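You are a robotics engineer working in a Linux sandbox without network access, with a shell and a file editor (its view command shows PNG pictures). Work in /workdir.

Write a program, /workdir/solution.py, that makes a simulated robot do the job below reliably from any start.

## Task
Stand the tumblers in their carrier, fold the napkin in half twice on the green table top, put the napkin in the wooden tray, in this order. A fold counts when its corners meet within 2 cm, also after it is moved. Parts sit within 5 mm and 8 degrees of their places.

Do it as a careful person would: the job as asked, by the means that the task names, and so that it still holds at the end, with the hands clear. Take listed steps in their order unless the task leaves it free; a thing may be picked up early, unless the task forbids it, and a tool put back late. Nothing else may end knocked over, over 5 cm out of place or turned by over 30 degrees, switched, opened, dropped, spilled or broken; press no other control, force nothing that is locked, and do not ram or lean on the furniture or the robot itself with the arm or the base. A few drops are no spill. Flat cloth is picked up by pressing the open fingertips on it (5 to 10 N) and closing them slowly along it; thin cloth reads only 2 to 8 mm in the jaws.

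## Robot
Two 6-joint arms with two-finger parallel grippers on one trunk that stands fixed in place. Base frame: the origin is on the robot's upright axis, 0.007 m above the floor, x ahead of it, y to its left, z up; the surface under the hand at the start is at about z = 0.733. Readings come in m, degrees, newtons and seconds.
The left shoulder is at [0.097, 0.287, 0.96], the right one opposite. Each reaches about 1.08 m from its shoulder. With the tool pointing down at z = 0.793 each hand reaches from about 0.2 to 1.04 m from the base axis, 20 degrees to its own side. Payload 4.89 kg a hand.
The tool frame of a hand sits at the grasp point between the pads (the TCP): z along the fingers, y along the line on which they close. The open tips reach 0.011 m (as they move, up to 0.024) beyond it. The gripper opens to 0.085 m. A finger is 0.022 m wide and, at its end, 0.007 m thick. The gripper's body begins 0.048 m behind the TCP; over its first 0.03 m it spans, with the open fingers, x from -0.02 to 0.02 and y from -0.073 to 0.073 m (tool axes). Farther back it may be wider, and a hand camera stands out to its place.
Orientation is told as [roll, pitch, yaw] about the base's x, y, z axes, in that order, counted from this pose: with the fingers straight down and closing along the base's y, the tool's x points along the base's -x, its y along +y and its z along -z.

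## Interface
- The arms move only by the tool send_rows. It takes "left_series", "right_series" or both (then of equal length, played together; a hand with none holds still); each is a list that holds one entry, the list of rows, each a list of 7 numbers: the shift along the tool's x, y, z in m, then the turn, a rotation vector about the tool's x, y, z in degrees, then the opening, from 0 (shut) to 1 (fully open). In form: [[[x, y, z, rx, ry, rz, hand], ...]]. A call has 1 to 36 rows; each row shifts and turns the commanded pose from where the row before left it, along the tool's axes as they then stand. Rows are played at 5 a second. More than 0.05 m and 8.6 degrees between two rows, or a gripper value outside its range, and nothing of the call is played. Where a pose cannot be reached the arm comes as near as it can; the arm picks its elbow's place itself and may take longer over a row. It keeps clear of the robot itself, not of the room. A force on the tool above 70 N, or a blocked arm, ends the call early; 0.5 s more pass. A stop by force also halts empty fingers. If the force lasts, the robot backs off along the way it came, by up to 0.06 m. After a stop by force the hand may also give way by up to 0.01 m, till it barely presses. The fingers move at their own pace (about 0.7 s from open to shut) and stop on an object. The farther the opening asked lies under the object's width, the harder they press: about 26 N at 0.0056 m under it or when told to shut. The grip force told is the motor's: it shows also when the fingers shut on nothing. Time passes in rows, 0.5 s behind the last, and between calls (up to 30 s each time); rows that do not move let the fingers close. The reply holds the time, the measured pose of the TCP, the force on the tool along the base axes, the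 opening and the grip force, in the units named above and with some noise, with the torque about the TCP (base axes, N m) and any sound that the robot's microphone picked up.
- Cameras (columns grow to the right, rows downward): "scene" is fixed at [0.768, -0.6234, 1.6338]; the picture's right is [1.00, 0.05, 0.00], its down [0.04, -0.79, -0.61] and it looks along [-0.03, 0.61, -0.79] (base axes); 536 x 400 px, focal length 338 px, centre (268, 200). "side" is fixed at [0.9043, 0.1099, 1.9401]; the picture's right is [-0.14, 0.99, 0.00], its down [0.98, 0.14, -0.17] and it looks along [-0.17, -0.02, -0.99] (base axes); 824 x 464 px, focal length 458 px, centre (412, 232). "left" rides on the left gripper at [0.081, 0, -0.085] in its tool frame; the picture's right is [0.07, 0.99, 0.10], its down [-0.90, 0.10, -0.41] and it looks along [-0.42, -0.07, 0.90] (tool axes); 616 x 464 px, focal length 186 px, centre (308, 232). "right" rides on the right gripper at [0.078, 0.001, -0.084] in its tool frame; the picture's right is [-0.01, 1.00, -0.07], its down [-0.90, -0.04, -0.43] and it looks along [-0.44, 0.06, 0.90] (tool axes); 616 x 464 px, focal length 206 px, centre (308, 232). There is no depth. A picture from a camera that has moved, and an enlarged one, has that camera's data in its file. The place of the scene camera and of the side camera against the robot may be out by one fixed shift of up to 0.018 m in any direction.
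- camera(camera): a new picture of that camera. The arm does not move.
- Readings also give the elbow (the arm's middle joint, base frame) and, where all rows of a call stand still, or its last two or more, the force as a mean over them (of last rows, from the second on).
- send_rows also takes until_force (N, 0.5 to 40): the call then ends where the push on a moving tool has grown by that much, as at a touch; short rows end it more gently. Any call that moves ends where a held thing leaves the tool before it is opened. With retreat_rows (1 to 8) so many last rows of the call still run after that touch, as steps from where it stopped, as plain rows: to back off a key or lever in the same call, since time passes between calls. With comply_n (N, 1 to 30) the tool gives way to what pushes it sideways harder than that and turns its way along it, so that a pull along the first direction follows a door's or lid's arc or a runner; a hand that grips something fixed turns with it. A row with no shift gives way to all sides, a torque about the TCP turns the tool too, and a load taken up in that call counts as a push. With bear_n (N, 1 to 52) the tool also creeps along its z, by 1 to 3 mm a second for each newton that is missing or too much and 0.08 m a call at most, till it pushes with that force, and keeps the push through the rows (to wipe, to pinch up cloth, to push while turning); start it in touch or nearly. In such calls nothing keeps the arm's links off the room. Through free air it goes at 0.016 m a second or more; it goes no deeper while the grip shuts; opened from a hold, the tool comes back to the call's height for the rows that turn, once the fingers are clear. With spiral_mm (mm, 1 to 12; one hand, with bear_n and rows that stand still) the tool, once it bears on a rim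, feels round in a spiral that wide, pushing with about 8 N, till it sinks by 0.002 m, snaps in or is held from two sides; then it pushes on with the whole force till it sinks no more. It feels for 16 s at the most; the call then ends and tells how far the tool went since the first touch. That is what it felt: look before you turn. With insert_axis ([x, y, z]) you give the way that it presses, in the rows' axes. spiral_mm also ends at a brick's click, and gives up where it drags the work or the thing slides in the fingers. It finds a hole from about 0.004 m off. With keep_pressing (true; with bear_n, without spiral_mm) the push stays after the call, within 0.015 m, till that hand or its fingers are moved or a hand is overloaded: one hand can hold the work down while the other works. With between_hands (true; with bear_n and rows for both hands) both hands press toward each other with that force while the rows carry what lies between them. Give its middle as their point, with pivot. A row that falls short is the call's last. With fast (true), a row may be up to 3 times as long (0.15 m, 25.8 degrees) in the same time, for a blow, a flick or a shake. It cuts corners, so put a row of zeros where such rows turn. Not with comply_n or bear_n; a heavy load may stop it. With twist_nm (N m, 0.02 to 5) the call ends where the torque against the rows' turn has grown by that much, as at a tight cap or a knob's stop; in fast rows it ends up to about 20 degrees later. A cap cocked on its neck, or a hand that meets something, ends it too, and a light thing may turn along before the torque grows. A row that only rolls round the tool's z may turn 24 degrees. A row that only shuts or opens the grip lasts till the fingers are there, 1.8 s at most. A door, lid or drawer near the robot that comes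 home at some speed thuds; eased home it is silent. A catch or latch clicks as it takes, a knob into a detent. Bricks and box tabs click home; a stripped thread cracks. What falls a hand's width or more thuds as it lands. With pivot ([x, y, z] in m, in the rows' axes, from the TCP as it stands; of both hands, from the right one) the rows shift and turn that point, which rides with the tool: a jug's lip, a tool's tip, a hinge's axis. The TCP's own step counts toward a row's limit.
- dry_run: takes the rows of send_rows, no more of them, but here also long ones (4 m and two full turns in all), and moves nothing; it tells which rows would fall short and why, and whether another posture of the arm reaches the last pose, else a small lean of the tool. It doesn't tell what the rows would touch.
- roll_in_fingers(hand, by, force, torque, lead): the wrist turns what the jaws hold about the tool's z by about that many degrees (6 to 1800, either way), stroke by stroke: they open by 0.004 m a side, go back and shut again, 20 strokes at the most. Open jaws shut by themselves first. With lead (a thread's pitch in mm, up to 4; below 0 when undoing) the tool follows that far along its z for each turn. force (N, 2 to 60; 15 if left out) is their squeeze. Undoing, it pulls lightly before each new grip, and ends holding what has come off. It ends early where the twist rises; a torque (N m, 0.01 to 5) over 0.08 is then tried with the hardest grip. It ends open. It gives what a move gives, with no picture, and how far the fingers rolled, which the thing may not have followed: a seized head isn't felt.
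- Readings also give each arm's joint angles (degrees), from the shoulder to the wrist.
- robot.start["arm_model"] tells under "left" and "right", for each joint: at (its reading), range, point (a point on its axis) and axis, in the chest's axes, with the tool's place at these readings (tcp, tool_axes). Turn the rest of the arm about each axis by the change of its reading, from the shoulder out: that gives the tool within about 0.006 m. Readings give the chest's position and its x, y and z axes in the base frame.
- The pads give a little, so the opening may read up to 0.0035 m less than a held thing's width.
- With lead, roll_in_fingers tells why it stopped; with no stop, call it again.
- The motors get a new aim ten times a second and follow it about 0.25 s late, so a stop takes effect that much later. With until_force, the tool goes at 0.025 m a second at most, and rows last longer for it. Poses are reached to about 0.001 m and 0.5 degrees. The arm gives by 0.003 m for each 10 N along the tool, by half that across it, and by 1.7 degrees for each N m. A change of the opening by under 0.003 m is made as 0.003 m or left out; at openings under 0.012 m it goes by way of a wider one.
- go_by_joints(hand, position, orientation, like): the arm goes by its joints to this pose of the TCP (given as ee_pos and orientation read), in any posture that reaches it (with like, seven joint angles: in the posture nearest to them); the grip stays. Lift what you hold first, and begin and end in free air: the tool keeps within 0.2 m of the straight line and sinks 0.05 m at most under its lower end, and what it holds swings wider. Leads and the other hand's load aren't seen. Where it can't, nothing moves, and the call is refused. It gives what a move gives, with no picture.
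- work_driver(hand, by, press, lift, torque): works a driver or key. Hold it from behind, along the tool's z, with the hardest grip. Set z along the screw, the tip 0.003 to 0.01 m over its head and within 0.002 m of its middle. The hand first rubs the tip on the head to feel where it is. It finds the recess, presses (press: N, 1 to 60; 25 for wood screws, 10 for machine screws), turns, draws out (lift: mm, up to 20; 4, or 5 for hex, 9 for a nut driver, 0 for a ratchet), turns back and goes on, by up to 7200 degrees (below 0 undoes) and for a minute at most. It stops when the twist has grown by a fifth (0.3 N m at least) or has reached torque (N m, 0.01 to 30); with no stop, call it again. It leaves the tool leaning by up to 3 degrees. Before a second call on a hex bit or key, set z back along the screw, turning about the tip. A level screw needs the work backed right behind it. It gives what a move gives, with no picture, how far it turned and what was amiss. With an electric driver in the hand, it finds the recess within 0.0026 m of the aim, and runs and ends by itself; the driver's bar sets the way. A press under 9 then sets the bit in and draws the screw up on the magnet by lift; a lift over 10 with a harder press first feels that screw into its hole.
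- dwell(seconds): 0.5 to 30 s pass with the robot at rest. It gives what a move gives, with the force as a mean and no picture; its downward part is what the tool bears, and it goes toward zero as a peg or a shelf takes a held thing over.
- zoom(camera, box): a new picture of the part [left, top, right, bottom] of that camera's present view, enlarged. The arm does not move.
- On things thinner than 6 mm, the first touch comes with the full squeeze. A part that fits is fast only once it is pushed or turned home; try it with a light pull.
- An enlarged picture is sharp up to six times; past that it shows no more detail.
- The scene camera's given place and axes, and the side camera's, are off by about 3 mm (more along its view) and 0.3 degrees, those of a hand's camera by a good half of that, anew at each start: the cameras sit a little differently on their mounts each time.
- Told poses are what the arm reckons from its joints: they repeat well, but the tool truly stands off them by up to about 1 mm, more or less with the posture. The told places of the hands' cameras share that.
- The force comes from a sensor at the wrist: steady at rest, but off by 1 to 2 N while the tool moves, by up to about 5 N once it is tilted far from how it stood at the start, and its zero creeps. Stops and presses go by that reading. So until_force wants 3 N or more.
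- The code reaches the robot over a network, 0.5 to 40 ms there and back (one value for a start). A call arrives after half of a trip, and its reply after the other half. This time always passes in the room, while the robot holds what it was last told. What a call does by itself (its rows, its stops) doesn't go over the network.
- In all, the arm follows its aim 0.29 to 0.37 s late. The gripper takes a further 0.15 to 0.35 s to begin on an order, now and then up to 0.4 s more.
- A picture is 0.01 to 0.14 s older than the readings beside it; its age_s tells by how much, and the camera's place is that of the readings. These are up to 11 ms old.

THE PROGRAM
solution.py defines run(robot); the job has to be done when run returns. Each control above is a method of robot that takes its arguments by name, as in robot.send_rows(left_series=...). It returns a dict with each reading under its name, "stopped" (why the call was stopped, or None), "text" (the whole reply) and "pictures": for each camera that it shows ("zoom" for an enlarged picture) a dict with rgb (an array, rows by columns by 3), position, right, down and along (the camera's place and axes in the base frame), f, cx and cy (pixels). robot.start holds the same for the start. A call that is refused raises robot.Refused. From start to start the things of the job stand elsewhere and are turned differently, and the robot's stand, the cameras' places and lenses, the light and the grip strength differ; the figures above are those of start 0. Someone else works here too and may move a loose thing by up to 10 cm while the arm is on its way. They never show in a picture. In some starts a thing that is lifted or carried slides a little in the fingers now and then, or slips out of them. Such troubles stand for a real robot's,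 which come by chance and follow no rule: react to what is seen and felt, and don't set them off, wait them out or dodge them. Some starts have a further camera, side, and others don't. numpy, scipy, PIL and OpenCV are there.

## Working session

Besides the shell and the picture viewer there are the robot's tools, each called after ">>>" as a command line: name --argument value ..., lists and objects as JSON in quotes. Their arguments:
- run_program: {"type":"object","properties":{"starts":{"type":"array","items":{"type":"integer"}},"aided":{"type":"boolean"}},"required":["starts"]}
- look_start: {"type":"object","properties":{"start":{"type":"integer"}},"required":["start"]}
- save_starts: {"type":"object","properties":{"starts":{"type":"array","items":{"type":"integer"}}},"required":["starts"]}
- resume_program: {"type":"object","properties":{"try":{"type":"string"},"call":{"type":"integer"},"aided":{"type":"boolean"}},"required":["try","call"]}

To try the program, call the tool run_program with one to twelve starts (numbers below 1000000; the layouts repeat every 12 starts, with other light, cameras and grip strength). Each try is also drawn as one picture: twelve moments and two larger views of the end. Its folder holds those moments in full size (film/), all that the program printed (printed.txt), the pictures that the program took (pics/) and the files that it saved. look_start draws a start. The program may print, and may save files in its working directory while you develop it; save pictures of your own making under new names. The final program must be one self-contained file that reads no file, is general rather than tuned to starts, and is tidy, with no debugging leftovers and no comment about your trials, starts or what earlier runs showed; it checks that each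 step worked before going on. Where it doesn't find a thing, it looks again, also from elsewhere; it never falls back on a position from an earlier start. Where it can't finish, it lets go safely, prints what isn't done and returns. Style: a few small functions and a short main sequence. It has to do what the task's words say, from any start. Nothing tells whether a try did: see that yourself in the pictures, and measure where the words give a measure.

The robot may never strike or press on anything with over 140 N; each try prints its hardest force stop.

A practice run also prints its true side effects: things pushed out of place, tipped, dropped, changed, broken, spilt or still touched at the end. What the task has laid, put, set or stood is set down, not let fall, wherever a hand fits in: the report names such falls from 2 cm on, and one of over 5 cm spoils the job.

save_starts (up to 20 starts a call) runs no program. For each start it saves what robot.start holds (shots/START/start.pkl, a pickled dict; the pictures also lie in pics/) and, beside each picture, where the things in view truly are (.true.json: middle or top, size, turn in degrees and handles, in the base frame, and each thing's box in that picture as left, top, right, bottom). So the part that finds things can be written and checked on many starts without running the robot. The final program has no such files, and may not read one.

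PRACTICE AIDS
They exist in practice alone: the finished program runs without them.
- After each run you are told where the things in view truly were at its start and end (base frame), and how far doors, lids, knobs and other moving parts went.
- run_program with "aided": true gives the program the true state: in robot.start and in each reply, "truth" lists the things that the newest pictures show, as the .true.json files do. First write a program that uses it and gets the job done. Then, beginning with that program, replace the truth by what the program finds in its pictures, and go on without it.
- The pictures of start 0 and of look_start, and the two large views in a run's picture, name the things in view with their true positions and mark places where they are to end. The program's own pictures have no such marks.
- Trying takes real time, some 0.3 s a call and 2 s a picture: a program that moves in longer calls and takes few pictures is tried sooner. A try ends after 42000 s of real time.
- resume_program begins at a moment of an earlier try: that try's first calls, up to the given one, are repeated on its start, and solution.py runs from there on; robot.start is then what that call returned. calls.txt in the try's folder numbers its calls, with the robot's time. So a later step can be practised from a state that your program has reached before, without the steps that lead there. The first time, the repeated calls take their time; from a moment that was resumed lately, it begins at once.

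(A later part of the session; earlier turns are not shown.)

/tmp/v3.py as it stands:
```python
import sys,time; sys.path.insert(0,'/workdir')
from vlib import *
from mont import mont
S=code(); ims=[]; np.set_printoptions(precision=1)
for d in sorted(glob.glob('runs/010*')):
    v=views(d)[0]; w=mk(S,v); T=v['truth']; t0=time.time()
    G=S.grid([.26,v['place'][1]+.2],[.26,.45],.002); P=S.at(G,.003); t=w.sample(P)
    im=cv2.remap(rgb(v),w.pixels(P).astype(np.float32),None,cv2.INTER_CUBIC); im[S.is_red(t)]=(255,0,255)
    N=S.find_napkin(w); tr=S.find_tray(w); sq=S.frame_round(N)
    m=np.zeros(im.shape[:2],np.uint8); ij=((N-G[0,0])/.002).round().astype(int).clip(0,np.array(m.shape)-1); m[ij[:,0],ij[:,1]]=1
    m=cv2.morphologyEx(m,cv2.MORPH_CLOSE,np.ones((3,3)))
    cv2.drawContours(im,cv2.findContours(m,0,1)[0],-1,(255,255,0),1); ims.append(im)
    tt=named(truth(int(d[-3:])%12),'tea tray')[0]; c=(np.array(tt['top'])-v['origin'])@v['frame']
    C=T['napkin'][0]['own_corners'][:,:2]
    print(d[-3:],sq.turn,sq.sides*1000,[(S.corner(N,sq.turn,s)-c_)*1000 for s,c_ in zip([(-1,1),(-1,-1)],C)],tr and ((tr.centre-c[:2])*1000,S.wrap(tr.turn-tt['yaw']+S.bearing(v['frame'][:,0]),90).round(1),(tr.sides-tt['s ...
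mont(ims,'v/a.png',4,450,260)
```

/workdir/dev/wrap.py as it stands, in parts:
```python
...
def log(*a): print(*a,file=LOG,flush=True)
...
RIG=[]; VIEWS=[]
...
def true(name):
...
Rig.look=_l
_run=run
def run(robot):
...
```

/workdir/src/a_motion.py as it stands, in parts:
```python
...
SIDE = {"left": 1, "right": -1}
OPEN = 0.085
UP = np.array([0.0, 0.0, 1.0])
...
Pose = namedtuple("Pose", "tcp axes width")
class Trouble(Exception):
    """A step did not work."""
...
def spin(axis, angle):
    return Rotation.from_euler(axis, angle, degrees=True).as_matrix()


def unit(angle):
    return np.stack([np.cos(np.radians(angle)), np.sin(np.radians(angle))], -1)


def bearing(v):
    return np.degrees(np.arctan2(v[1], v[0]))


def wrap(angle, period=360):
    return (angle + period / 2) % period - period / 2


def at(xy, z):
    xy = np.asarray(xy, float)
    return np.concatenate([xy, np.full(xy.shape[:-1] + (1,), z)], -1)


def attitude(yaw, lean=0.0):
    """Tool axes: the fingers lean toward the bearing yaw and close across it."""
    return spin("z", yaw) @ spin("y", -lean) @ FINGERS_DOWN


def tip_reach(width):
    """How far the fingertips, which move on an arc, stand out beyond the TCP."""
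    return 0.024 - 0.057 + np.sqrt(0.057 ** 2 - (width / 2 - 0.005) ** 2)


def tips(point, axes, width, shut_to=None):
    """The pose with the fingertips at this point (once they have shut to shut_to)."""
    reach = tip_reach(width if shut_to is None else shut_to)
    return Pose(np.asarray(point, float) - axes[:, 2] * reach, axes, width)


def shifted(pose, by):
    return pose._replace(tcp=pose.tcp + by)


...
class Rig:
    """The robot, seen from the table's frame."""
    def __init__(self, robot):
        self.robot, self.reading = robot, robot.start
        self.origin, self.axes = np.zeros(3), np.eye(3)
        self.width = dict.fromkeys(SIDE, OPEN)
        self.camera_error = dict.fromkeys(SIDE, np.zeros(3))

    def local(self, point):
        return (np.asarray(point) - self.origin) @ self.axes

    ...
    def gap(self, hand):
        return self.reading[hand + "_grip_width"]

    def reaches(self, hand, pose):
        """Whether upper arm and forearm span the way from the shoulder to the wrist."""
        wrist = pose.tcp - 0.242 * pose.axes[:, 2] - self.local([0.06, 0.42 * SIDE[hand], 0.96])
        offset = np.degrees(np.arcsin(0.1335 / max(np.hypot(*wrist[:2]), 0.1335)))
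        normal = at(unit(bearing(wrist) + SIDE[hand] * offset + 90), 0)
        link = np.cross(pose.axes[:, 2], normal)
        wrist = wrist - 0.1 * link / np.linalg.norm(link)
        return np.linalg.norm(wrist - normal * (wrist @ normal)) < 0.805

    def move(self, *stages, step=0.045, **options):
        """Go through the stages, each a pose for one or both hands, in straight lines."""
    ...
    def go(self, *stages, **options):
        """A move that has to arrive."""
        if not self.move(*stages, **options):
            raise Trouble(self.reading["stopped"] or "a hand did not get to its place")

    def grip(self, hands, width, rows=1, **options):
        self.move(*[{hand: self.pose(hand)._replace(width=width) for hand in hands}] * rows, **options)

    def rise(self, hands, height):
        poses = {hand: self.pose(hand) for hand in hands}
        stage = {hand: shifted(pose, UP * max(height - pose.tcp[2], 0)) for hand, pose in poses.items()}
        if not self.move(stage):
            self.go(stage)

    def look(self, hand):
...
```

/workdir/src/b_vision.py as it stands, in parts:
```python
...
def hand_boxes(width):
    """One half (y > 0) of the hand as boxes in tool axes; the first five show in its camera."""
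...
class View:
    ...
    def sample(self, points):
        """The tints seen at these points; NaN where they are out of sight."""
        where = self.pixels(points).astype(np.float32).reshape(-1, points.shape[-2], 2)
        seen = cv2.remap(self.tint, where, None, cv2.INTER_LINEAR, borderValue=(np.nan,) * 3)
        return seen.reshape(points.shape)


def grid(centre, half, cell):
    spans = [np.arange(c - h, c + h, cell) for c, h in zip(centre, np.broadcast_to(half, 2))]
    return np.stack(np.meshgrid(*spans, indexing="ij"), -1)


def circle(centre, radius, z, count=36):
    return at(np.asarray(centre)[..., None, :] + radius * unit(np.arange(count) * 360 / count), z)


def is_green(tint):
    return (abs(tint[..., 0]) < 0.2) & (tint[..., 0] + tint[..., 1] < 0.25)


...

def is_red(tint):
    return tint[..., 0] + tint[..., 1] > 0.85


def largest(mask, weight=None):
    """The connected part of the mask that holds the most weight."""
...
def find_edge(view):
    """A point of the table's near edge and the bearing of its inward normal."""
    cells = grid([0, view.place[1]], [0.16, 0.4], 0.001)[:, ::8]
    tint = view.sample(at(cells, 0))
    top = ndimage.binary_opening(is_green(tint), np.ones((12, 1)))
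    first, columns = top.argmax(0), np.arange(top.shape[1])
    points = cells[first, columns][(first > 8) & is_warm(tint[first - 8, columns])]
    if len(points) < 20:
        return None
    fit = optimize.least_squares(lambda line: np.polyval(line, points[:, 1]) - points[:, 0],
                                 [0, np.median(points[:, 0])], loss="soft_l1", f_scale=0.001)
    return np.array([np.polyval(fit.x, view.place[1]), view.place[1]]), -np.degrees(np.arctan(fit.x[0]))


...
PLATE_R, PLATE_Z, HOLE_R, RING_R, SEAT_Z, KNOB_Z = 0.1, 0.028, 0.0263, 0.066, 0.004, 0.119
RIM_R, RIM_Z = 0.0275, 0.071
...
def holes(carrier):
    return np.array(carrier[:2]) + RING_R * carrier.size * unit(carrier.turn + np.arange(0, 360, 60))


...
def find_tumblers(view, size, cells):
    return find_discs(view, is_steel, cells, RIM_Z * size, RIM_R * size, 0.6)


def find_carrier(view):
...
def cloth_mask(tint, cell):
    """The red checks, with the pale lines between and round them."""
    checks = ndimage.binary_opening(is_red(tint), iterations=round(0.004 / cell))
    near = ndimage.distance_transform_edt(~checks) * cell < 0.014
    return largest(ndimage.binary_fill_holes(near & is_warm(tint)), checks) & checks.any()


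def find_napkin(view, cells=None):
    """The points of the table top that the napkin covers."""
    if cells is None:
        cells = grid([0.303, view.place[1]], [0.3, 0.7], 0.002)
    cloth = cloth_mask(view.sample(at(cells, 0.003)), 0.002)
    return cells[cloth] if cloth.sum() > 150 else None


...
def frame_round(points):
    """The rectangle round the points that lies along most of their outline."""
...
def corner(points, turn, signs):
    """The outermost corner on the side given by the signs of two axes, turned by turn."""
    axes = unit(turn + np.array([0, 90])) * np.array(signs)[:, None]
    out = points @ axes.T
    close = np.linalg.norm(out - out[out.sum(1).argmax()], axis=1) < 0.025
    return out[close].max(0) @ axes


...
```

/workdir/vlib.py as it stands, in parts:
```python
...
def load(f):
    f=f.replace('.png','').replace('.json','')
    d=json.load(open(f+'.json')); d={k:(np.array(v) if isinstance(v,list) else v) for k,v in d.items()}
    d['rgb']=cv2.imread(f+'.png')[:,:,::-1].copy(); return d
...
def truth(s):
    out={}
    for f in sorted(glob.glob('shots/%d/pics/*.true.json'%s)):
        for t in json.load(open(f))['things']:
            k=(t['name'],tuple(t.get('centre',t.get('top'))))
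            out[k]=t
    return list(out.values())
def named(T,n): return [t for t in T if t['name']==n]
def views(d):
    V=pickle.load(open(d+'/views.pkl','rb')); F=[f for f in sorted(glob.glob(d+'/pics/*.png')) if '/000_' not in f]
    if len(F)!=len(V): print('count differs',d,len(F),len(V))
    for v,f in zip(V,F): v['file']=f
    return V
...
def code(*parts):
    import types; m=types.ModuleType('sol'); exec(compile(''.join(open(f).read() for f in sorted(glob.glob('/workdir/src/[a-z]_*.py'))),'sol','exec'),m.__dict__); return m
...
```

View /workdir/v/a.png

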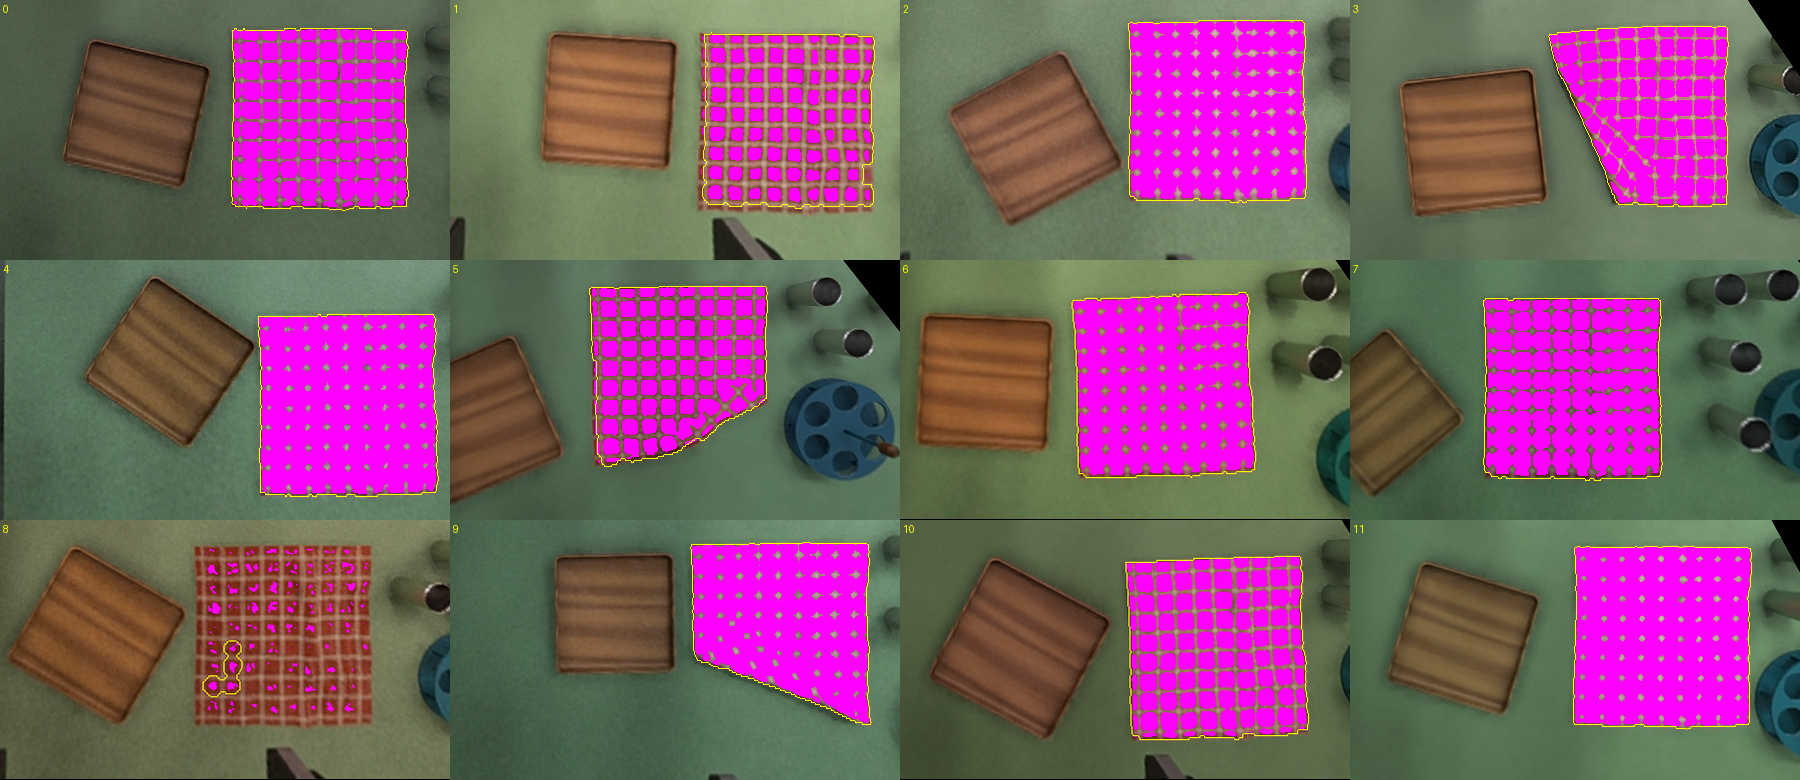

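```bash
cd /workdir && cat >> vlib.py <<'EOF'
def shotview(S,s,h):
    d=pickle.load(open('/workdir/shots/%d/start.pkl'%s,'rb')); T=truth(s); tb=named(T,'green table top')[0]
    class R: start=d; camera=staticmethod(lambda camera:d)
    rig=S.Rig(R); rig.axes=S.spin('z',tb['yaw']+90); rig.origin=tb['top']-rig.axes[:,0]*0.36
    return rig,rig.look(h),T,d['pictures'][h]['rgb']
EOF
cat > /tmp/c2.py <<'EOF'
import sys,os; sys.path.insert(0,'/workdir')
from vlib import *
S=code(); np.set_printoptions(precision=2); A=[]
for s in sorted(map(int,os.listdir('shots'))):
  for h in ('right','left'):
    rig,w,T,_=shotview(S,s,h); tr=named(T,'tea tray')[0]; n=named(T,'napkin')[0]
    G=S.grid([0,0],tr['size'][0]/2+.003,.002)@S.spin('z',tr['yaw']-S.bearing(rig.axes[:,0]))[:2,:2].T+rig.local(tr['top'])[:2]
    a=w.sample(S.at(G,.015)); b=w.sample(S.at(S.grid(rig.local(n['centre'])[:2],.1,.002),0))
    if np.isnan(a).mean()>.6 or np.isnan(b).mean()>.6: continue
    A.append([[np.nanpercentile(a[...,0]+q*a[...,1],99),np.nanpercentile(b[...,0]+q*b[...,1],95),np.nanpercentile(b[...,0]+q*b[...,1],55)] for q in (0,.3,.6,1)])
A=np.array(A); print(len(A))
for i,q in enumerate((0,.3,.6,1)): print(q,'tray/top',np.percentile(A[:,i,0]/A[:,i,1],[50,90,97,100]),'mid/top',np.percentile(A[:,i,2]/A[:,i,1],[0,10,50]),'top',A[:,i,1].min(),'tray',A[:,i,0].max())
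EOF
python3 /tmp/c2.py 2>&1 | tail
```

```text
50
0 tray/top [0.52 0.61 0.64 0.66] mid/top [0.66 0.68 0.73] top 0.901361 tray 0.7535913
0.3 tray/top [0.44 0.53 0.56 0.56] mid/top [0.67 0.7  0.74] top 0.8857779 tray 0.6986876
0.6 tray/top [0.39 0.5  0.52 0.55] mid/top [0.67 0.71 0.76] top 0.8693388 tray 0.67680997
1 tray/top [0.34 0.45 0.52 0.55] mid/top [0.68 0.72 0.78] top 0.8515031 tray 0.67055535
```

```bash
cd /workdir && python3 - <<'EOF'
s=open('src/b_vision.py').read()
s=s.replace('''def is_red(tint):
    return tint[..., 0] + tint[..., 1] > 0.85


''','')
s=s.replace('''    """The red checks, with the pale lines between and round them."""
    checks = ndimage.binary_opening(is_red(tint), iterations=round(0.004 / cell))
    near = ndimage.distance_transform_edt(~checks) * cell < 0.014
''','''    """The reddest thing in sight: its checks, with the pale lines between and round them."""
    red = np.nan_to_num(tint[..., 0] + 0.6 * tint[..., 1])
    checks = ndimage.binary_opening(red > 0.66 * np.percentile(np.append(red[red > 0.6], 0.9), 92))
    near = ndimage.distance_transform_edt(~checks) * cell < 0.016
''')
open('src/b_vision.py','w').write(s)
EOF
cat > src/c_table.py <<'EOF'
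# ---------------------------------------------------------------- the table

CAMERA = np.array([0.08, 0.0, -0.083])


def vantage(rig, hand, target, height):
    """A pose in reach from which the hand's camera sees the target as steeply as it can."""
    yaw = np.clip(bearing(np.subtract(target, rig.local([0.06, 0.42 * SIDE[hand], 0])[:2])), -15, 15)
    for lean in range(-8, 45, 2):
        axes, ray = attitude(yaw, lean), attitude(yaw, lean + 8)[:, 2]
        pose = Pose(at(target, 0) + ray * height / ray[2] - axes @ CAMERA, axes, OPEN)
        if rig.reaches(hand, pose):
            break
    return pose


def seek(rig, hand, find, target, height, what):
    """Look for a thing from above the target and, failing that, from other places."""
    for dx, dy, dz in ((0, 0, 0), (-0.04, 0.1, 0.05), (0.04, -0.1, 0.05)):
        pose = vantage(rig, hand, np.add(target, [dx, dy]), height + dz)
        rig.go({hand: pose._replace(width=rig.width[hand]) if rig.holds(hand) else pose})
        found = find(rig.look(hand))
        if found is not None:
            return found
    raise Trouble(f"the {what} is not to be seen")


def park(rig, *hands):
    rig.rise(hands, 0.18)
    rig.go({hand: Pose(at(rig.local([0.5, 0.42 * SIDE[hand], 0])[:2], 0.25), attitude(0), OPEN) for hand in hands})


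def see_edge(rig, yaw, height):
    """One point of the near edge from each hand's camera, held straight above it."""
    axes = attitude(yaw)
    rig.go({hand: Pose(np.array([0.02, 0.33 * side, height]) - axes @ CAMERA, axes, OPEN) for hand, side in SIDE.items()})
    found = [find_edge(rig.look(hand)) for hand in SIDE]
    if any(point is None for point in found):
        raise Trouble("the table's edge is not to be seen")
    return np.array(found)


def set_edge(rig, left, right):
    rig.origin = rig.origin + rig.axes @ at((left + right) / 2, 0)
    rig.axes = rig.axes @ spin("z", bearing(left - right) - 90)


def touch_table(rig, hand):
    """Feel for the height of the top at the barest spot near the edge."""
    view = rig.look(hand)
    cells = grid([0.1, view.place[1]], [0.15, 0.35], 0.005)
    room = ndimage.distance_transform_edt(np.pad(is_green(view.sample(at(cells, 0))), 1))[1:-1, 1:-1]
    spot = tips(at(cells.reshape(-1, 2)[room.argmax()], 0), attitude(0), 0)
    rig.go({hand: shifted(spot, UP * 0.16)}, {hand: shifted(spot, UP * 0.04)})
    if rig.move({hand: shifted(spot, UP * -0.04)}, step=0.003, until_force=3):
        raise Trouble("the table top is not to be felt")
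    rig.origin = rig.origin + UP * (rig.pose(hand).tcp - spot.tcp)
    rig.rise([hand], 0.16)


def find_table(rig):
    """Move the frame onto the table and learn how far each camera sits off its told place."""
    set_edge(rig, *see_edge(rig, 0, 0.45))
    touch_table(rig, "right")
    ahead, turned, opposed = (see_edge(rig, yaw, 0.27) for yaw in (0, 90, -90))
    edge = (turned + opposed) / 2
    for i, hand in enumerate(SIDE):
        rig.camera_error[hand] = rig.camera_error[hand] + [edge[i, 0] - ahead[i, 0], opposed[i, 0] - edge[i, 0], 0]
    set_edge(rig, *edge)


EOF
cat > src/d_tumblers.py <<'EOF'
# ---------------------------------------------------------------- the tumblers

LIFT = 0.15


def obstacles(carrier, tumblers):
    k = carrier.size
    knob = [circle(carrier[:2], 0.011 * k, z * k, 8) for z in KNOB_Z - np.array([0, 0.012, 0.024])]
    return np.concatenate(knob + [circle(place, RIM_R * k, (RIM_Z + SEAT_Z) * k, 24) for place in tumblers])


def clearance(pose, points):
    """The least distance between the hand and these points; below 0 where they meet."""
    boxes, points = hand_boxes(pose.width)[:, None], (points - pose.tcp) @ pose.axes
    points[:, 1] = abs(points[:, 1])
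    out = np.maximum(boxes[:, :, 0] - points, points - boxes[:, :, 1])
    return (np.linalg.norm(np.maximum(out, 0), axis=2) + np.minimum(out.max(2), 0)).min()


def round_tumbler(foot, size, yaw, lean, depth, spare):
    """The pose with the fingers on both sides of a tumbler, depth past its rim."""
    axes, across = attitude(yaw, lean), 2 * RIM_R * size
    return tips(foot + UP * RIM_Z * size + axes[:, 2] * depth, axes, across + spare, across)


def roomiest(rig, hand, foot, size, points, holds, spare):
    """The merit, yaw and hold (lean, depth) with which the hand best fits round a tumbler there."""
    options = []
    for lean, depth in holds:
        for yaw in range(-120, 121, 6):
            pose = round_tumbler(foot, size, yaw, lean, depth, spare)
            if rig.reaches(hand, pose) and rig.reaches(hand, shifted(pose, UP * 0.1)):
                room = min(clearance(shifted(pose, UP * up), points) for up in (0, 0.02))
                merit = min(room, 0.01) + 0.3 * depth - 1.2e-4 * abs(lean) - 1e-5 * abs(yaw)
                options.append((merit, yaw, (lean, depth)))
    return max(options, default=(-1, 0, holds[0]))


def above(rig, hand, pose, up):
    """The pose raised, and drawn toward the robot as far as the arm needs."""
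    raised = [shifted(pose, [-back, 0, up]) for back in np.arange(0, 0.2, 0.005)]
    return next((pose for pose in raised if rig.reaches(hand, pose)), raised[0])


def near(places, place, within):
    return [other for other in places if np.linalg.norm(other - place) < within]


def find_tea_set(view):
    """The carrier and as many tumblers as it has holes."""
    carrier = find_carrier(view)
    tumblers = find_tumblers(view, carrier.size, grid([0.25, carrier.y], [0.3, 0.45], 0.002)) if carrier else []
    return (carrier, tumblers[:6]) if len(tumblers) >= 6 else None


def pick_tumbler(rig, hand, place, size, yaw, hold):
    pose = round_tumbler(at(place, 0), size, yaw, *hold, 0.02)
    rig.go({hand: above(rig, hand, pose, 0.12)}, {hand: shifted(pose, UP * (hold[1] + 0.03))})
    seen = near(find_tumblers(rig.look(hand), size, grid(place, 0.055, 0.0007)), place, 0.014)
    if not seen:
        raise Trouble("the tumbler is no longer where it was")
    pose = shifted(pose, at(seen[0] - place, 0))
    rig.go({hand: shifted(pose, UP * (hold[1] + 0.012))})
    rig.go({hand: pose}, until_force=6)
    rig.grip([hand], 2 * RIM_R * size - 0.014, rows=2)
    if abs(rig.gap(hand) - 2 * RIM_R * size) > 0.006:
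        raise Trouble("the tumbler is not between the fingers")
    rig.go({hand: above(rig, hand, rig.pose(hand), LIFT)})


def seat_tumbler(rig, hand, carrier, hole, yaw, hold):
    k = carrier.size
    carrier = seek(rig, hand, find_carrier, np.subtract(carrier[:2], [-0.02, 0]), 0.32, "carrier")
    hole = near(holes(carrier), hole, 0.015)
    if not hole:
        raise Trouble("the carrier is no longer where it was")
    pose = round_tumbler(at(hole[0], SEAT_Z * k), k, yaw, *hold, 0)._replace(width=rig.width[hand])
    rig.go({hand: above(rig, hand, pose, LIFT)}, {hand: shifted(pose, UP * 0.1)})
    rig.go({hand: shifted(pose, UP * 0.055)}, step=0.02)
    rig.move({hand: shifted(pose, UP * -0.005)}, step=0.005, until_force=5)
    if not rig.holds(hand) or rig.pose(hand).tcp[2] - pose.tcp[2] > 0.02:
        raise Trouble("the tumbler did not go into its hole")
    rig.grip([hand], 2 * RIM_R * k + 0.007, rows=2)
    rig.go({hand: shifted(rig.pose(hand), UP * 0.09)}, step=0.02)


def stand_tumbler(rig):
    """Stand one more tumbler in the farthest free hole; true once there is none left."""
    hand = "left"
    carrier, tumblers = seek(rig, hand, find_tea_set, [0.2, 0.33], 0.5, "tea set")
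    free = [hole for hole in holes(carrier) if not near(tumblers, hole, 0.012)]
    if not free:
        return True
    k, hole = carrier.size, max(free, key=lambda hole: hole[0])
    holds = [(lean, depth) for lean in range(-30, 31, 5) for depth in (0.018, 0.028)]
    _, hole_yaw, hold = roomiest(rig, hand, at(hole, SEAT_Z), k, obstacles(carrier, tumblers), holds, 0.007)
    choices = []
    for i, place in enumerate(tumblers):
        if not near(holes(carrier), place, 0.012):
            others = obstacles(carrier, tumblers[:i] + tumblers[i + 1:])
            merit, yaw, _ = roomiest(rig, hand, at(place, 0), k, others, [hold], 0.02)
            choices.append((merit - 0.01 * np.linalg.norm(place - hole), i, yaw))
    _, i, yaw = max(choices)
    pick_tumbler(rig, hand, tumblers[i], k, yaw, hold)
    seat_tumbler(rig, hand, carrier, hole, hole_yaw, hold)


EOF
cat > src/e_napkin.py <<'EOF'
# ---------------------------------------------------------------- the napkin

OVERHANG, STAND_OFF, INSET = 0.022, 0.004, 0.019
BITE = OVERHANG - STAND_OFF


def see_napkin(rig, near_y, height=0.45):
    return seek(rig, "right", find_napkin, [0.42 * height, near_y], height, "napkin")


def slide(rig, presses, centre, *steps):
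    """Press open fingers on the cloth and move it; each step is its centre's place and its turn."""
    def poses(place, turn, z):
        about = spin("z", turn)
        return {hand: tips(at(place, z) + about @ at(spot - centre, 0), attitude(yaw + turn), 0.076)
                for hand, (spot, yaw) in presses.items()}

    rig.go(poses(centre, 0, 0.16), poses(centre, 0, 0.04))
    rig.go(poses(centre, 0, 0.009), step=0.02)
    rig.grip(presses, 0.076, rows=3, bear_n=5)
    z = np.mean([rig.pose(hand).tcp[2] for hand in presses]) - tip_reach(0.076)
    path, last = [], np.array([*centre, 0])
    for place, turn in steps:
        path += list(np.linspace(last, [*place, turn], 2 + int(abs(turn - last[2]) / 7))[1:])
        last = path[-1]
    rig.move(*[poses(point[:2], point[2], z) for point in path], step=0.015, bear_n=5)
    rig.rise(presses, 0.12)


def hem(spots, z, lean, width=0.0, splay=0.0):
    """Both hands side by side, each with one finger over and one under the cloth's edge."""
    return {hand: tips(at(spot, z), spin("y", -lean) @ spin("x", -side * splay) @ attitude(-90 * side), width, 0)
            for (hand, side), spot in zip(SIDE.items(), spots)}


def take_overhang(rig, poses):
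    """Shut the fingers on what stands out over the table's edge."""
    def opened(by):
        return {hand: shifted(pose, by)._replace(width=0.043) for hand, pose in poses.items()}

    rig.go(opened([-0.05, 0, 0.14]), opened([-0.05, 0, 0]))
    rig.go(opened([0, 0, 0]), step=0.015)
    rig.grip(poses, 0.02)
    rig.grip(poses, 0, rows=2)
    rig.go({hand: shifted(pose, UP * 0.02) for hand, pose in poses.items()})


def let_go(rig, hands, heading=0):
    """Open a little and draw the lower finger out from under the cloth."""
    rig.grip(hands, 0.01, rows=2)
    rig.move({hand: shifted(rig.pose(hand), at(-0.045 * unit(heading), 0.01)) for hand in hands}, step=0.008)
    rig.rise(hands, 0.12)


def fold(rig, lane, length, width):
    """Lift the overhanging edge, draw the far edge up onto the table and lay the one on the other."""
    splay = 15 if width < 0.25 else 0
    across = np.array([[0, width / 2 - INSET], [0, INSET - width / 2]])
    hang, half = length - BITE, length / 2 - BITE

    def held(x, z, lean=30):
        return hem(across + [x, lane], z, lean, 0, splay)

    take_overhang(rig, held(-STAND_OFF, 0.002, 65))
    rig.go(held(0.03, 0.09, 45), held(0.06, 0.25), held(0.02, hang + 0.03), held(-0.06, hang + 0.03),
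           held(-0.06, hang - 0.07), step=0.025)
    SNAP("hang", lane)
    crease = 0.03 + length / 2
    rig.go(held(crease + 0.057, half), step=0.02)
    SNAP("half", lane)
    rig.go(held(crease, half - 0.005), held(crease - 0.4 * half, 0.85 * half, 22), step=0.015)
    goals = []
    for (hand, side), offset in zip(SIDE.items(), across):
        cloth = find_napkin(rig.look(hand), grid(offset + [0.063, lane], [0.06, 0.08], 0.002))
        if cloth is None:
            raise Trouble("the napkin's lower half is not to be seen")
        goals.append(corner(cloth, 0, [-1, side]) + [BITE, -side * INSET])
    NOTE("goals", goals)
    goals = np.array(goals)
    goals[:, 1] = across[:, 1] + goals[:, 1].mean()
    start = across + [crease, lane]
    rig.go(*[hem(start + (goals - start) * np.sin(t), 0.013 + (half - 0.018) * np.cos(t) ** 1.3, 25 + 30 * np.sin(t), 0, splay)
             for t in np.linspace(0.6, 1.57, 6)], step=0.015)
    let_go(rig, SIDE)
    park(rig, "left")


def first_fold(rig, lane):
    cloth = see_napkin(rig, lane, 0.55)
    shape = frame_round(cloth)
    left, right = (corner(cloth, shape.turn, [-1, side]) for side in (1, -1))
    middle, width, turn = (left + right) / 2, np.linalg.norm(left - right), bearing(left - right) - 90
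    presses = {hand: (middle + 0.05 * unit(turn) + side * (width / 2 - 0.07) * unit(turn + 90), turn) for hand, side in SIDE.items()}
    slide(rig, presses, middle, ([-OVERHANG, lane], -turn))
    SNAP("over", lane)
    fold(rig, lane, shape.sides[0] - 0.005, width - 0.003)


def second_fold(rig, lane):
    strip = frame_round(see_napkin(rig, lane, 0.35))
    NOTE("strip", strip)
    length, turn = strip.sides[1], 90 - strip.turn
    middle = [length / 2 + 0.015, lane]
    slide(rig, {"right": (strip.centre, strip.turn)}, strip.centre, (middle, 0), (middle, turn))
    cloth = see_napkin(rig, lane)
    strip = frame_round(cloth)
    left, right = (corner(cloth, strip.turn, [-1, side]) for side in (1, -1))
    NOTE("strip", strip, left, right)
    middle, width = (left + right) / 2, np.linalg.norm(left - right)
    slide(rig, {"right": (middle + 0.055 * unit(strip.turn), strip.turn)}, middle, ([-OVERHANG, lane], -strip.turn))
    SNAP("over", lane)
    fold(rig, lane, strip.sides[0] - 0.005, width - 0.003)


def lay_in_tray(rig, lane):
    hand = "right"
    tray = seek(rig, hand, find_tray, [0.25, lane - 0.35], 0.45, "tray")
    cloth = see_napkin(rig, lane, 0.35)
    square = frame_round(cloth)
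    NOTE("square", square, tray)
    tip = corner(cloth, square.turn, [-1, -1]) - square.centre
    half, bite = np.linalg.norm(tip), 0.033
    slide(rig, {hand: (square.centre, 45)}, square.centre, ([half + 0.01, lane], wrap(180 - bearing(tip))),
          ([half - bite - STAND_OFF, lane], wrap(180 - bearing(tip))))
    SNAP("over", lane)
    heading = wrap(tray.turn + 45 - 20, 90) + 20

    def held(spot, z, lean, heading=heading):
        return {hand: tips(at(spot, z), spin("z", heading) @ spin("y", -lean) @ attitude(-90), 0)}

    def along(distance):
        return tray.centre + distance * unit(heading)

    hang = 2 * half - bite
    take_overhang(rig, held([-STAND_OFF, lane], 0.003, 65, 0))
    rig.go(held([0.04, lane], 0.1, 70, 0), held([0.12, lane], hang + 0.05, 80, 0), held(along(half + 0.02), hang + 0.04, 80), step=0.02)
    SNAP("hang", lane - 0.2)
    rig.go(held(along(half + 0.02), hang, 80), held(along(half - 0.06), hang - 0.035, 80),
           held(along(bite - half + 0.015), 0.06, 60), held(along(bite - half), 0.018, 45), step=0.015)
    let_go(rig, [hand], heading)
    cloth = seek(rig, hand, find_napkin, tray.centre, 0.35, "napkin")
    NOTE("end", frame_round(cloth))


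EOF
cat > src/f_main.py <<'EOF'
def NOTE(*a): pass
def SNAP(*a): pass


def run(robot):
    rig = Rig(robot)
    find_table(rig)
    NOTE("table", rig.origin, bearing(rig.axes[:, 0]), rig.camera_error)
    park(rig, "right")
    for _ in range(12):
        try:
            if stand_tumbler(rig):
                break
        except Trouble as trouble:
            NOTE("TROUBLE", trouble)
            rig.grip(["left"], 0.075)
            rig.rise(["left"], 0.18)
    park(rig, "left")
    lane = frame_round(see_napkin(rig, -0.1, 0.55)).centre[1]
    first_fold(rig, lane)
    second_fold(rig, lane)
    lay_in_tray(rig, lane)
    park(rig, "right")
EOF
python3 - <<'EOF'
s=open('src/a_motion.py').read()
s=s.replace("self.origin, self.axes = np.zeros(3), np.eye(3)","self.origin, self.axes = np.array([0.6, 0.0, 0.735]), np.eye(3)")
s=s.replace('''    def reaches(''','''    def holds(self, hand):
        return self.gap(hand) > self.width[hand] + 0.003

    def reaches(''')
open('src/a_motion.py','w').write(s)
s=open('src/b_vision.py').read()
s=s.replace('''"""A point of the table's near edge and the bearing of its inward normal."""''','''"""The point of the table's near edge that lies abreast of the camera."""''').replace(", -np.degrees(np.arctan(fit.x[0]))","")
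open('src/b_vision.py','w').write(s)
s=open('dev/wrap.py').read()
s=s.replace("_run=run",'''def NOTE(*a): log('NOTE',*[str(x).replace('np.float64','').replace('array','') for x in a])
SNAPS=True
def SNAP(tag,y,x=0.12,rad=0.3):
    rig=RIG[0]; r=rig.robot
    if not (SNAPS and r.truth): return
    cam='scene' if tag in('hang','half') or 'side' not in r.start['pictures'] else 'side'
    c=r.start['pictures'][cam]; d=rig.origin+rig.axes@[x,y,0.06]-c['position']; z=d@c['along']
    u=c['cx']+c['f']*(d@c['right'])/z; v=c['cy']+c['f']*(d@c['down'])/z; q=c['f']*rad/z; H,W=c['rgb'].shape[:2]
    rep=r.zoom(camera=cam,box=[int(max(0,u-q)),int(max(0,v-q*.75)),int(min(W,u+q)),int(min(H,v+q*.75))])
    cv2.imwrite('d%03d_%s.jpg'%(r.n,tag),rep['pictures']['zoom']['rgb'][:,:,::-1]); nap=true('napkin')
    log('#%d SNAP'%r.n,tag,('NAP '+str((nap[0]['own_corners']*1000).round().astype(int).tolist())) if nap else '')
_run=run''')
open('dev/wrap.py','w').write(s)
s=open('vlib.py').read()
s=s.replace("if '/000_' not in f]","if '/000_' not in f and 'zoom' not in f]")
open('vlib.py','w').write(s)
EOF
cat > build.sh <<'EOF'
#!/bin/bash
# build.sh [extra dev files] : src/*.py + dev/wrap.py (+extras) -> solution.py
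cd /workdir; cat src/[a-z]_*.py dev/wrap.py "$@" > solution.py && python3 -m pyflakes solution.py 2>/dev/null | grep -v "imported but\|redefinition\|never used"; python3 -c "import ast;ast.parse(open('solution.py').read())"
EOF
chmod +x build.sh; ./build.sh; sed -i 's/; im\[S.is_red(t)\]=(255,0,255)//' /tmp/v3.py; python3 /tmp/v3.py | sed 's/array//g;s/np.float64//g' | grep -E '^(145|149|152)'
```

```text
145 -1.0 [357.7 353. ] [([ 2.2, -3.1]), ([1.6, 1. ])] (([-0.2,  1.2]), (0.5), ([9.7, 7.5])) 0.07
149 0.75 [360.4 356. ] [([-2.8,  1.6]), ([-2.5, -1.1])] (([-3.7,  3.3]), (0.2), ([10.3, 13.6])) 0.07
152 0.25 [362.8 356.1] [([-1.5,  4.5]), ([-0.8,  2.5])] (([-4.9, -0.3]), (0.0), ([12.2,  9.7])) 0.07
```

>>> run_program --starts '[144,147,149,152]' --aided true

```text
start 144: the program ran to its end; ended at 20 s after 14 calls; force stops 0; side effects: none; picture: runs/011_start144/film.png
truly, at the start (base frame, m): tumbler carrier middle [0.947, 0.45, 0.79], turned -45.0 degrees; steel tea tumbler middle [0.661, 0.309, 0.767], turned -81.0 degrees; steel tea tumbler middle [0.639, 0.391, 0.767], turned -85.0 degrees; steel tea tumbler middle [0.693, 0.63, 0.767], turned -56.0 degrees; steel tea tumbler middle [0.759, 0.311, 0.767], turned -90.0 degrees; steel tea tumbler middle [0.645, 0.513, 0.767], turned -174.0 degrees; steel tea tumbler middle [0.777, 0.533, 0.767], turned -83.0 degrees; napkin middle [0.823, 0.071, 0.734], its own corners [[0.645, 0.248, 0.733], [0.644, -0.105, 0.733], [1.001, -0.106, 0.733], [1.002, 0.247, 0.733]], 100% lying open; green table top top [0.938, 0.091, 0.733], turned -90.0 degrees; tea tray top [0.808, -0.298, 0.738], turned -103.0 degrees
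truly, at the end (base frame, m): tumbler carrier middle [0.947, 0.45, 0.79], turned -45.0 degrees; steel tea tumbler middle [0.661, 0.309, 0.767], turned -81.0 degrees; steel tea tumbler middle [0.639, 0.391, 0.767], turned -85.0 degrees; steel tea tumbler middle [0.693, 0.63, 0.767], turned -56.0 degrees; steel tea tumbler middle [0.759, 0.311, 0.767], turned -90.0 degrees; steel tea tumbler middle [0.645, 0.513, 0.767], turned -174.0 degrees; steel tea tumbler middle [0.777, 0.533, 0.767], turned -83.0 degrees; napkin middle [0.823, 0.071, 0.734], its own corners [[0.645, 0.248, 0.733], [0.644, -0.105, 0.733], [1.001, -0.106, 0.733], [1.002, 0.247, 0.733]], 100% lying open; green table top top [0.938, 0.091, 0.733], turned -90.0 degrees; tea tray top [0.808, -0.298, 0.738], turned -103.0 degrees; wooden tray middle [0.808, -0.298, 0.744], turned -103.0 degrees
ERR Trouble('a hand did not get to its place')

start 147: the program ran to its end; ended at 17 s after 14 calls; force stops 0; side effects: none; picture: runs/011_start147/film.png
truly, at the start (base frame, m): tumbler carrier middle [0.892, 0.333, 0.792], turned -178.0 degrees; steel tea tumbler middle [0.654, 0.296, 0.77], turned 33.0 degrees; steel tea tumbler middle [0.694, 0.414, 0.77], turned -177.0 degrees; steel tea tumbler middle [0.617, 0.432, 0.77], turned -35.0 degrees; steel tea tumbler middle [0.721, 0.251, 0.77], turned -113.0 degrees; steel tea tumbler middle [0.736, 0.344, 0.77], turned -83.0 degrees; steel tea tumbler middle [0.818, 0.57, 0.77], turned 51.0 degrees; napkin middle [0.802, 0.025, 0.739], its own corners [[0.624, 0.186, 0.736], [0.647, -0.171, 0.739], [0.9, 0.051, 0.738], [0.981, 0.191, 0.736]], 83% lying open; green table top top [0.925, 0.015, 0.736], turned -89.0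 degrees; tea tray top [0.859, -0.317, 0.741], turned -82.0 degrees
truly, at the end (base frame, m): tumbler carrier middle [0.892, 0.333, 0.792], turned -178.0 degrees; steel tea tumbler middle [0.654, 0.296, 0.77], turned 33.0 degrees; steel tea tumbler middle [0.694, 0.414, 0.77], turned -177.0 degrees; steel tea tumbler middle [0.617, 0.432, 0.77], turned -35.0 degrees; steel tea tumbler middle [0.721, 0.251, 0.77], turned -113.0 degrees; steel tea tumbler middle [0.736, 0.344, 0.77], turned -83.0 degrees; steel tea tumbler middle [0.818, 0.57, 0.77], turned 51.0 degrees; napkin middle [0.802, 0.025, 0.739], its own corners [[0.624, 0.186, 0.736], [0.647, -0.171, 0.739], [0.9, 0.051, 0.738], [0.981, 0.191, 0.736]], 83% lying open; green table top top [0.925, 0.015, 0.736], turned -89.0 degrees; tea tray top [0.859, -0.317, 0.741], turned -82.0 degrees; wooden tray middle [0.859, -0.317, 0.747], turned -82.0 degrees
ERR Trouble('a hand did not get to its place')

start 149: the program ran to its end; ended at 19 s after 14 calls; force stops 0; side effects: none; picture: runs/011_start149/film.png
truly, at the start (base frame, m): tumbler carrier middle [0.938, 0.168, 0.794], turned -67.0 degrees; steel tea tumbler middle [0.669, 0.13, 0.772], turned 163.0 degrees; steel tea tumbler middle [0.694, 0.471, 0.772], turned 13.0 degrees; steel tea tumbler middle [0.697, 0.291, 0.772], turned -92.0 degrees; steel tea tumbler middle [0.91, 0.381, 0.772], turned -127.0 degrees; steel tea tumbler middle [0.766, 0.174, 0.772], turned -95.0 degrees; steel tea tumbler middle [0.814, 0.369, 0.772], turned -83.0 degrees; napkin middle [0.791, -0.124, 0.741], its own corners [[0.645, 0.073, 0.739], [0.604, -0.278, 0.739], [0.959, -0.312, 0.746], [0.845, 0.016, 0.742]], 86% lying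 open; green table top top [0.92, -0.137, 0.738], turned -97.0 degrees; tea tray top [0.837, -0.527, 0.743], turned -74.0 degrees
truly, at the end (base frame, m): tumbler carrier middle [0.938, 0.168, 0.794], turned -67.0 degrees; steel tea tumbler middle [0.669, 0.13, 0.772], turned 163.0 degrees; steel tea tumbler middle [0.694, 0.471, 0.772], turned 13.0 degrees; steel tea tumbler middle [0.697, 0.291, 0.772], turned -92.0 degrees; steel tea tumbler middle [0.91, 0.381, 0.772], turned -127.0 degrees; steel tea tumbler middle [0.766, 0.174, 0.772], turned -95.0 degrees; steel tea tumbler middle [0.814, 0.369, 0.772], turned -83.0 degrees; napkin middle [0.791, -0.124, 0.741], its own corners [[0.645, 0.073, 0.739], [0.604, -0.278, 0.739], [0.959, -0.312, 0.746], [0.845, 0.016, 0.742]], 86% lying open; green table top top [0.92, -0.137, 0.738], turned -97.0 degrees; tea tray top [0.837, -0.527, 0.743], turned -74.0 degrees; wooden tray middle [0.837, -0.527, 0.749], turned -74.0 degrees
ERR Trouble('a hand did not get to its place')

start 152: the program ran to its end; ended at 18 s after 14 calls; force stops 0; side effects: none; picture: runs/011_start152/film.png
truly, at the start (base frame, m): tumbler carrier middle [0.942, 0.376, 0.793], turned 86.0 degrees; steel tea tumbler middle [0.692, 0.306, 0.77], turned -13.0 degrees; steel tea tumbler middle [0.774, 0.495, 0.77], turned -135.0 degrees; steel tea tumbler middle [0.652, 0.426, 0.77], turned 81.0 degrees; steel tea tumbler middle [0.77, 0.232, 0.77], turned -125.0 degrees; steel tea tumbler middle [0.777, 0.334, 0.77], turned 173.0 degrees; steel tea tumbler middle [0.783, 0.413, 0.77], turned -83.0 degrees; napkin middle [0.883, 0.004, 0.737], its own corners [[0.692, 0.165, 0.737], [0.718, -0.186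, 0.737], [1.075, -0.159, 0.737], [1.047, 0.193, 0.737]], 100% lying open; green table top top [1.003, 0.013, 0.736], turned -86.0 degrees; tea tray top [0.904, -0.365, 0.741], turned -116.0 degrees
truly, at the end (base frame, m): tumbler carrier middle [0.942, 0.376, 0.793], turned 86.0 degrees; steel tea tumbler middle [0.692, 0.306, 0.77], turned -13.0 degrees; steel tea tumbler middle [0.774, 0.495, 0.77], turned -135.0 degrees; steel tea tumbler middle [0.652, 0.426, 0.77], turned 81.0 degrees; steel tea tumbler middle [0.77, 0.232, 0.77], turned -125.0 degrees; steel tea tumbler middle [0.777, 0.334, 0.77], turned 173.0 degrees; steel tea tumbler middle [0.783, 0.413, 0.77], turned -83.0 degrees; napkin middle [0.883, 0.004, 0.737], its own corners [[0.692, 0.165, 0.737], [0.718, -0.186, 0.737], [1.075, -0.159, 0.737], [1.047, 0.193, 0.737]], 100% lying open; green table top top [1.003, 0.013, 0.736], turned -86.0 degrees; tea tray top [0.904, -0.365, 0.741], turned -116.0 degrees; wooden tray middle [0.904, -0.365, 0.747], turned -116.0 degrees
ERR Trouble('a hand did not get to its place')
```

```bash
cd /workdir && grep -v LOOK runs/011_start144/log.txt | grep '^#' | cut -c1-300 | tail -5; sed -i 's/ahead, turned, opposed = (see_edge(rig, yaw, 0.27) for yaw in (0, 90, -90))/turned, ahead, opposed = (see_edge(rig, yaw, 0.27) for yaw in (90, 0, -90))/' src/c_table.py; ./build.sh
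```

```text
#6 t9.5 r3.0 find_table/touch_table {'until_force': 3} r [ 0.1046 -0.5029  0.0216] F[0.0, 0.2, 1.6] w0.0000 STOP stopped in row 16 (right hand): the force on the tool changed by as much as was asked; the commanded pose now lies on the row's line, as far along as the tool got ["stopped in row 16 (rig
#7 t11.8 r1.8 find_table/touch_table/rise  r [ 0.1058 -0.5044  0.1593] F[-0.3, 0.8, 0.5] w0.0000  
#8 t13.5 r1.2 find_table/<genexpr>/see_edge  l [0.1002 0.3293 0.1871] F[-0.7, 0.5, -0.2] w0.0853 r [ 0.1009 -0.3297  0.1875] F[0.4, -0.1, 0.3] w0.0853  
#11 t16.6 r1.9 find_table/<genexpr>/see_edge  l [0.0206 0.4112 0.1867] F[0.1, 0.2, -0.1] w0.0853 r [ 0.0191 -0.2499  0.1871] F[0.5, 0.0, 0.0] w0.0853  
#14 t19.6 r1.8 find_table/<genexpr>/see_edge  l [0.0193 0.3341 0.1869] F[-0.3, 0.2, 0.2] w0.0853 r [ 0.0197 -0.3227  0.1871] F[0.0, 0.8, 0.2] w0.0853  ['right hand out of reach, approached as far as the arm can: row 11 (row 11: joint 6 at its end (1 is at the shoulder); short by 0.005 m and 4.0 degr
```

>>> run_program --starts '[144,147]' --aided true

```text
start 144: the program ran to its end; ended at 209 s after 134 calls; force stops 0; side effects: tea napkin is still touched; picture: runs/012_start144/film.png
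truly, at the start (base frame, m): tumbler carrier middle [0.947, 0.45, 0.79], turned -45.0 degrees; steel tea tumbler middle [0.661, 0.309, 0.767], turned -81.0 degrees; steel tea tumbler middle [0.639, 0.391, 0.767], turned -85.0 degrees; steel tea tumbler middle [0.693, 0.63, 0.767], turned -56.0 degrees; steel tea tumbler middle [0.759, 0.311, 0.767], turned -90.0 degrees; steel tea tumbler middle [0.645, 0.513, 0.767], turned -174.0 degrees; steel tea tumbler middle [0.777, 0.533, 0.767], turned -83.0 degrees; napkin middle [0.823, 0.071, 0.734], its own corners [[0.645, 0.248, 0.733], [0.644, -0.105, 0.733], [1.001, -0.106, 0.733], [1.002, 0.247, 0.733]], 100% lying open; green table top top [0.938, 0.091, 0.733], turned -90.0 degrees; tea tray top [0.808, -0.298, 0.738], turned -103.0 degrees
truly, at the end (base frame, m): tumbler carrier middle [0.948, 0.45, 0.79], turned -45.0 degrees; steel tea tumbler middle [0.932, 0.388, 0.771], turned -38.0 degrees; steel tea tumbler middle [0.888, 0.432, 0.771], turned -133.0 degrees; steel tea tumbler middle [0.964, 0.511, 0.771], turned -104.0 degrees; steel tea tumbler middle [0.994, 0.407, 0.771], turned -48.0 degrees; steel tea tumbler middle [0.903, 0.494, 0.771], turned -175.0 degrees; steel tea tumbler middle [1.01, 0.466, 0.771], turned -104.0 degrees; napkin middle [0.676, -0.055, 0.758], its own corners [[0.623, -0.174, 0.733], [0.718, -0.104, 0.883], [0.577, -0.109, 0.743], [0.621, 0.08, 0.734]], 28% lying open; green table top top [0.938, 0.091, 0.733], turned -90.0 degrees; tea tray top [0.808, -0.298, 0.738], turned -103.0 degrees; wooden tray middle [0.808, -0.298, 0.744], turned -103.0 degrees
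ERR Trouble("the napkin's lower half is not to be seen")

start 147: the program ran to its end; ended at 204 s after 133 calls; force stops 0; side effects: tea napkin is still touched; picture: runs/012_start147/film.png
truly, at the start (base frame, m): tumbler carrier middle [0.892, 0.333, 0.792], turned -178.0 degrees; steel tea tumbler middle [0.654, 0.296, 0.77], turned 33.0 degrees; steel tea tumbler middle [0.694, 0.414, 0.77], turned -177.0 degrees; steel tea tumbler middle [0.617, 0.432, 0.77], turned -35.0 degrees; steel tea tumbler middle [0.721, 0.251, 0.77], turned -113.0 degrees; steel tea tumbler middle [0.736, 0.344, 0.77], turned -83.0 degrees; steel tea tumbler middle [0.818, 0.57, 0.77], turned 51.0 degrees; napkin middle [0.802, 0.025, 0.739], its own corners [[0.624, 0.186, 0.736], [0.647, -0.171, 0.739], [0.9, 0.051, 0.738], [0.981, 0.191, 0.736]], 83% lying open; green table top top [0.925, 0.015, 0.736], turned -89.0 degrees; tea tray top [0.859, -0.317, 0.741], turned -82.0 degrees
truly, at the end (base frame, m): tumbler carrier middle [0.893, 0.331, 0.792], turned -179.0 degrees; steel tea tumbler middle [0.864, 0.278, 0.774], turned 45.0 degrees; steel tea tumbler middle [0.862, 0.384, 0.774], turned 168.0 degrees; steel tea tumbler middle [0.832, 0.329, 0.774], turned -34.0 degrees; steel tea tumbler middle [0.925, 0.28, 0.774], turned -38.0 degrees; steel tea tumbler middle [0.957, 0.332, 0.774], turned -119.0 degrees; steel tea tumbler middle [0.923, 0.384, 0.774], turned -20.0 degrees; napkin middle [0.672, -0.115, 0.757], its own corners [[0.608, -0.118, 0.744], [0.708, -0.163, 0.886], [0.577, -0.168, 0.746], [0.654, -0.014, 0.736]], 24% lying open; green table top top [0.925, 0.015, 0.736], turned -89.0 degrees; tea tray top [0.859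, -0.317, 0.741], turned -82.0 degrees; wooden tray middle [0.859, -0.317, 0.747], turned -82.0 degrees
ERR Trouble("the napkin's lower half is not to be seen")
```

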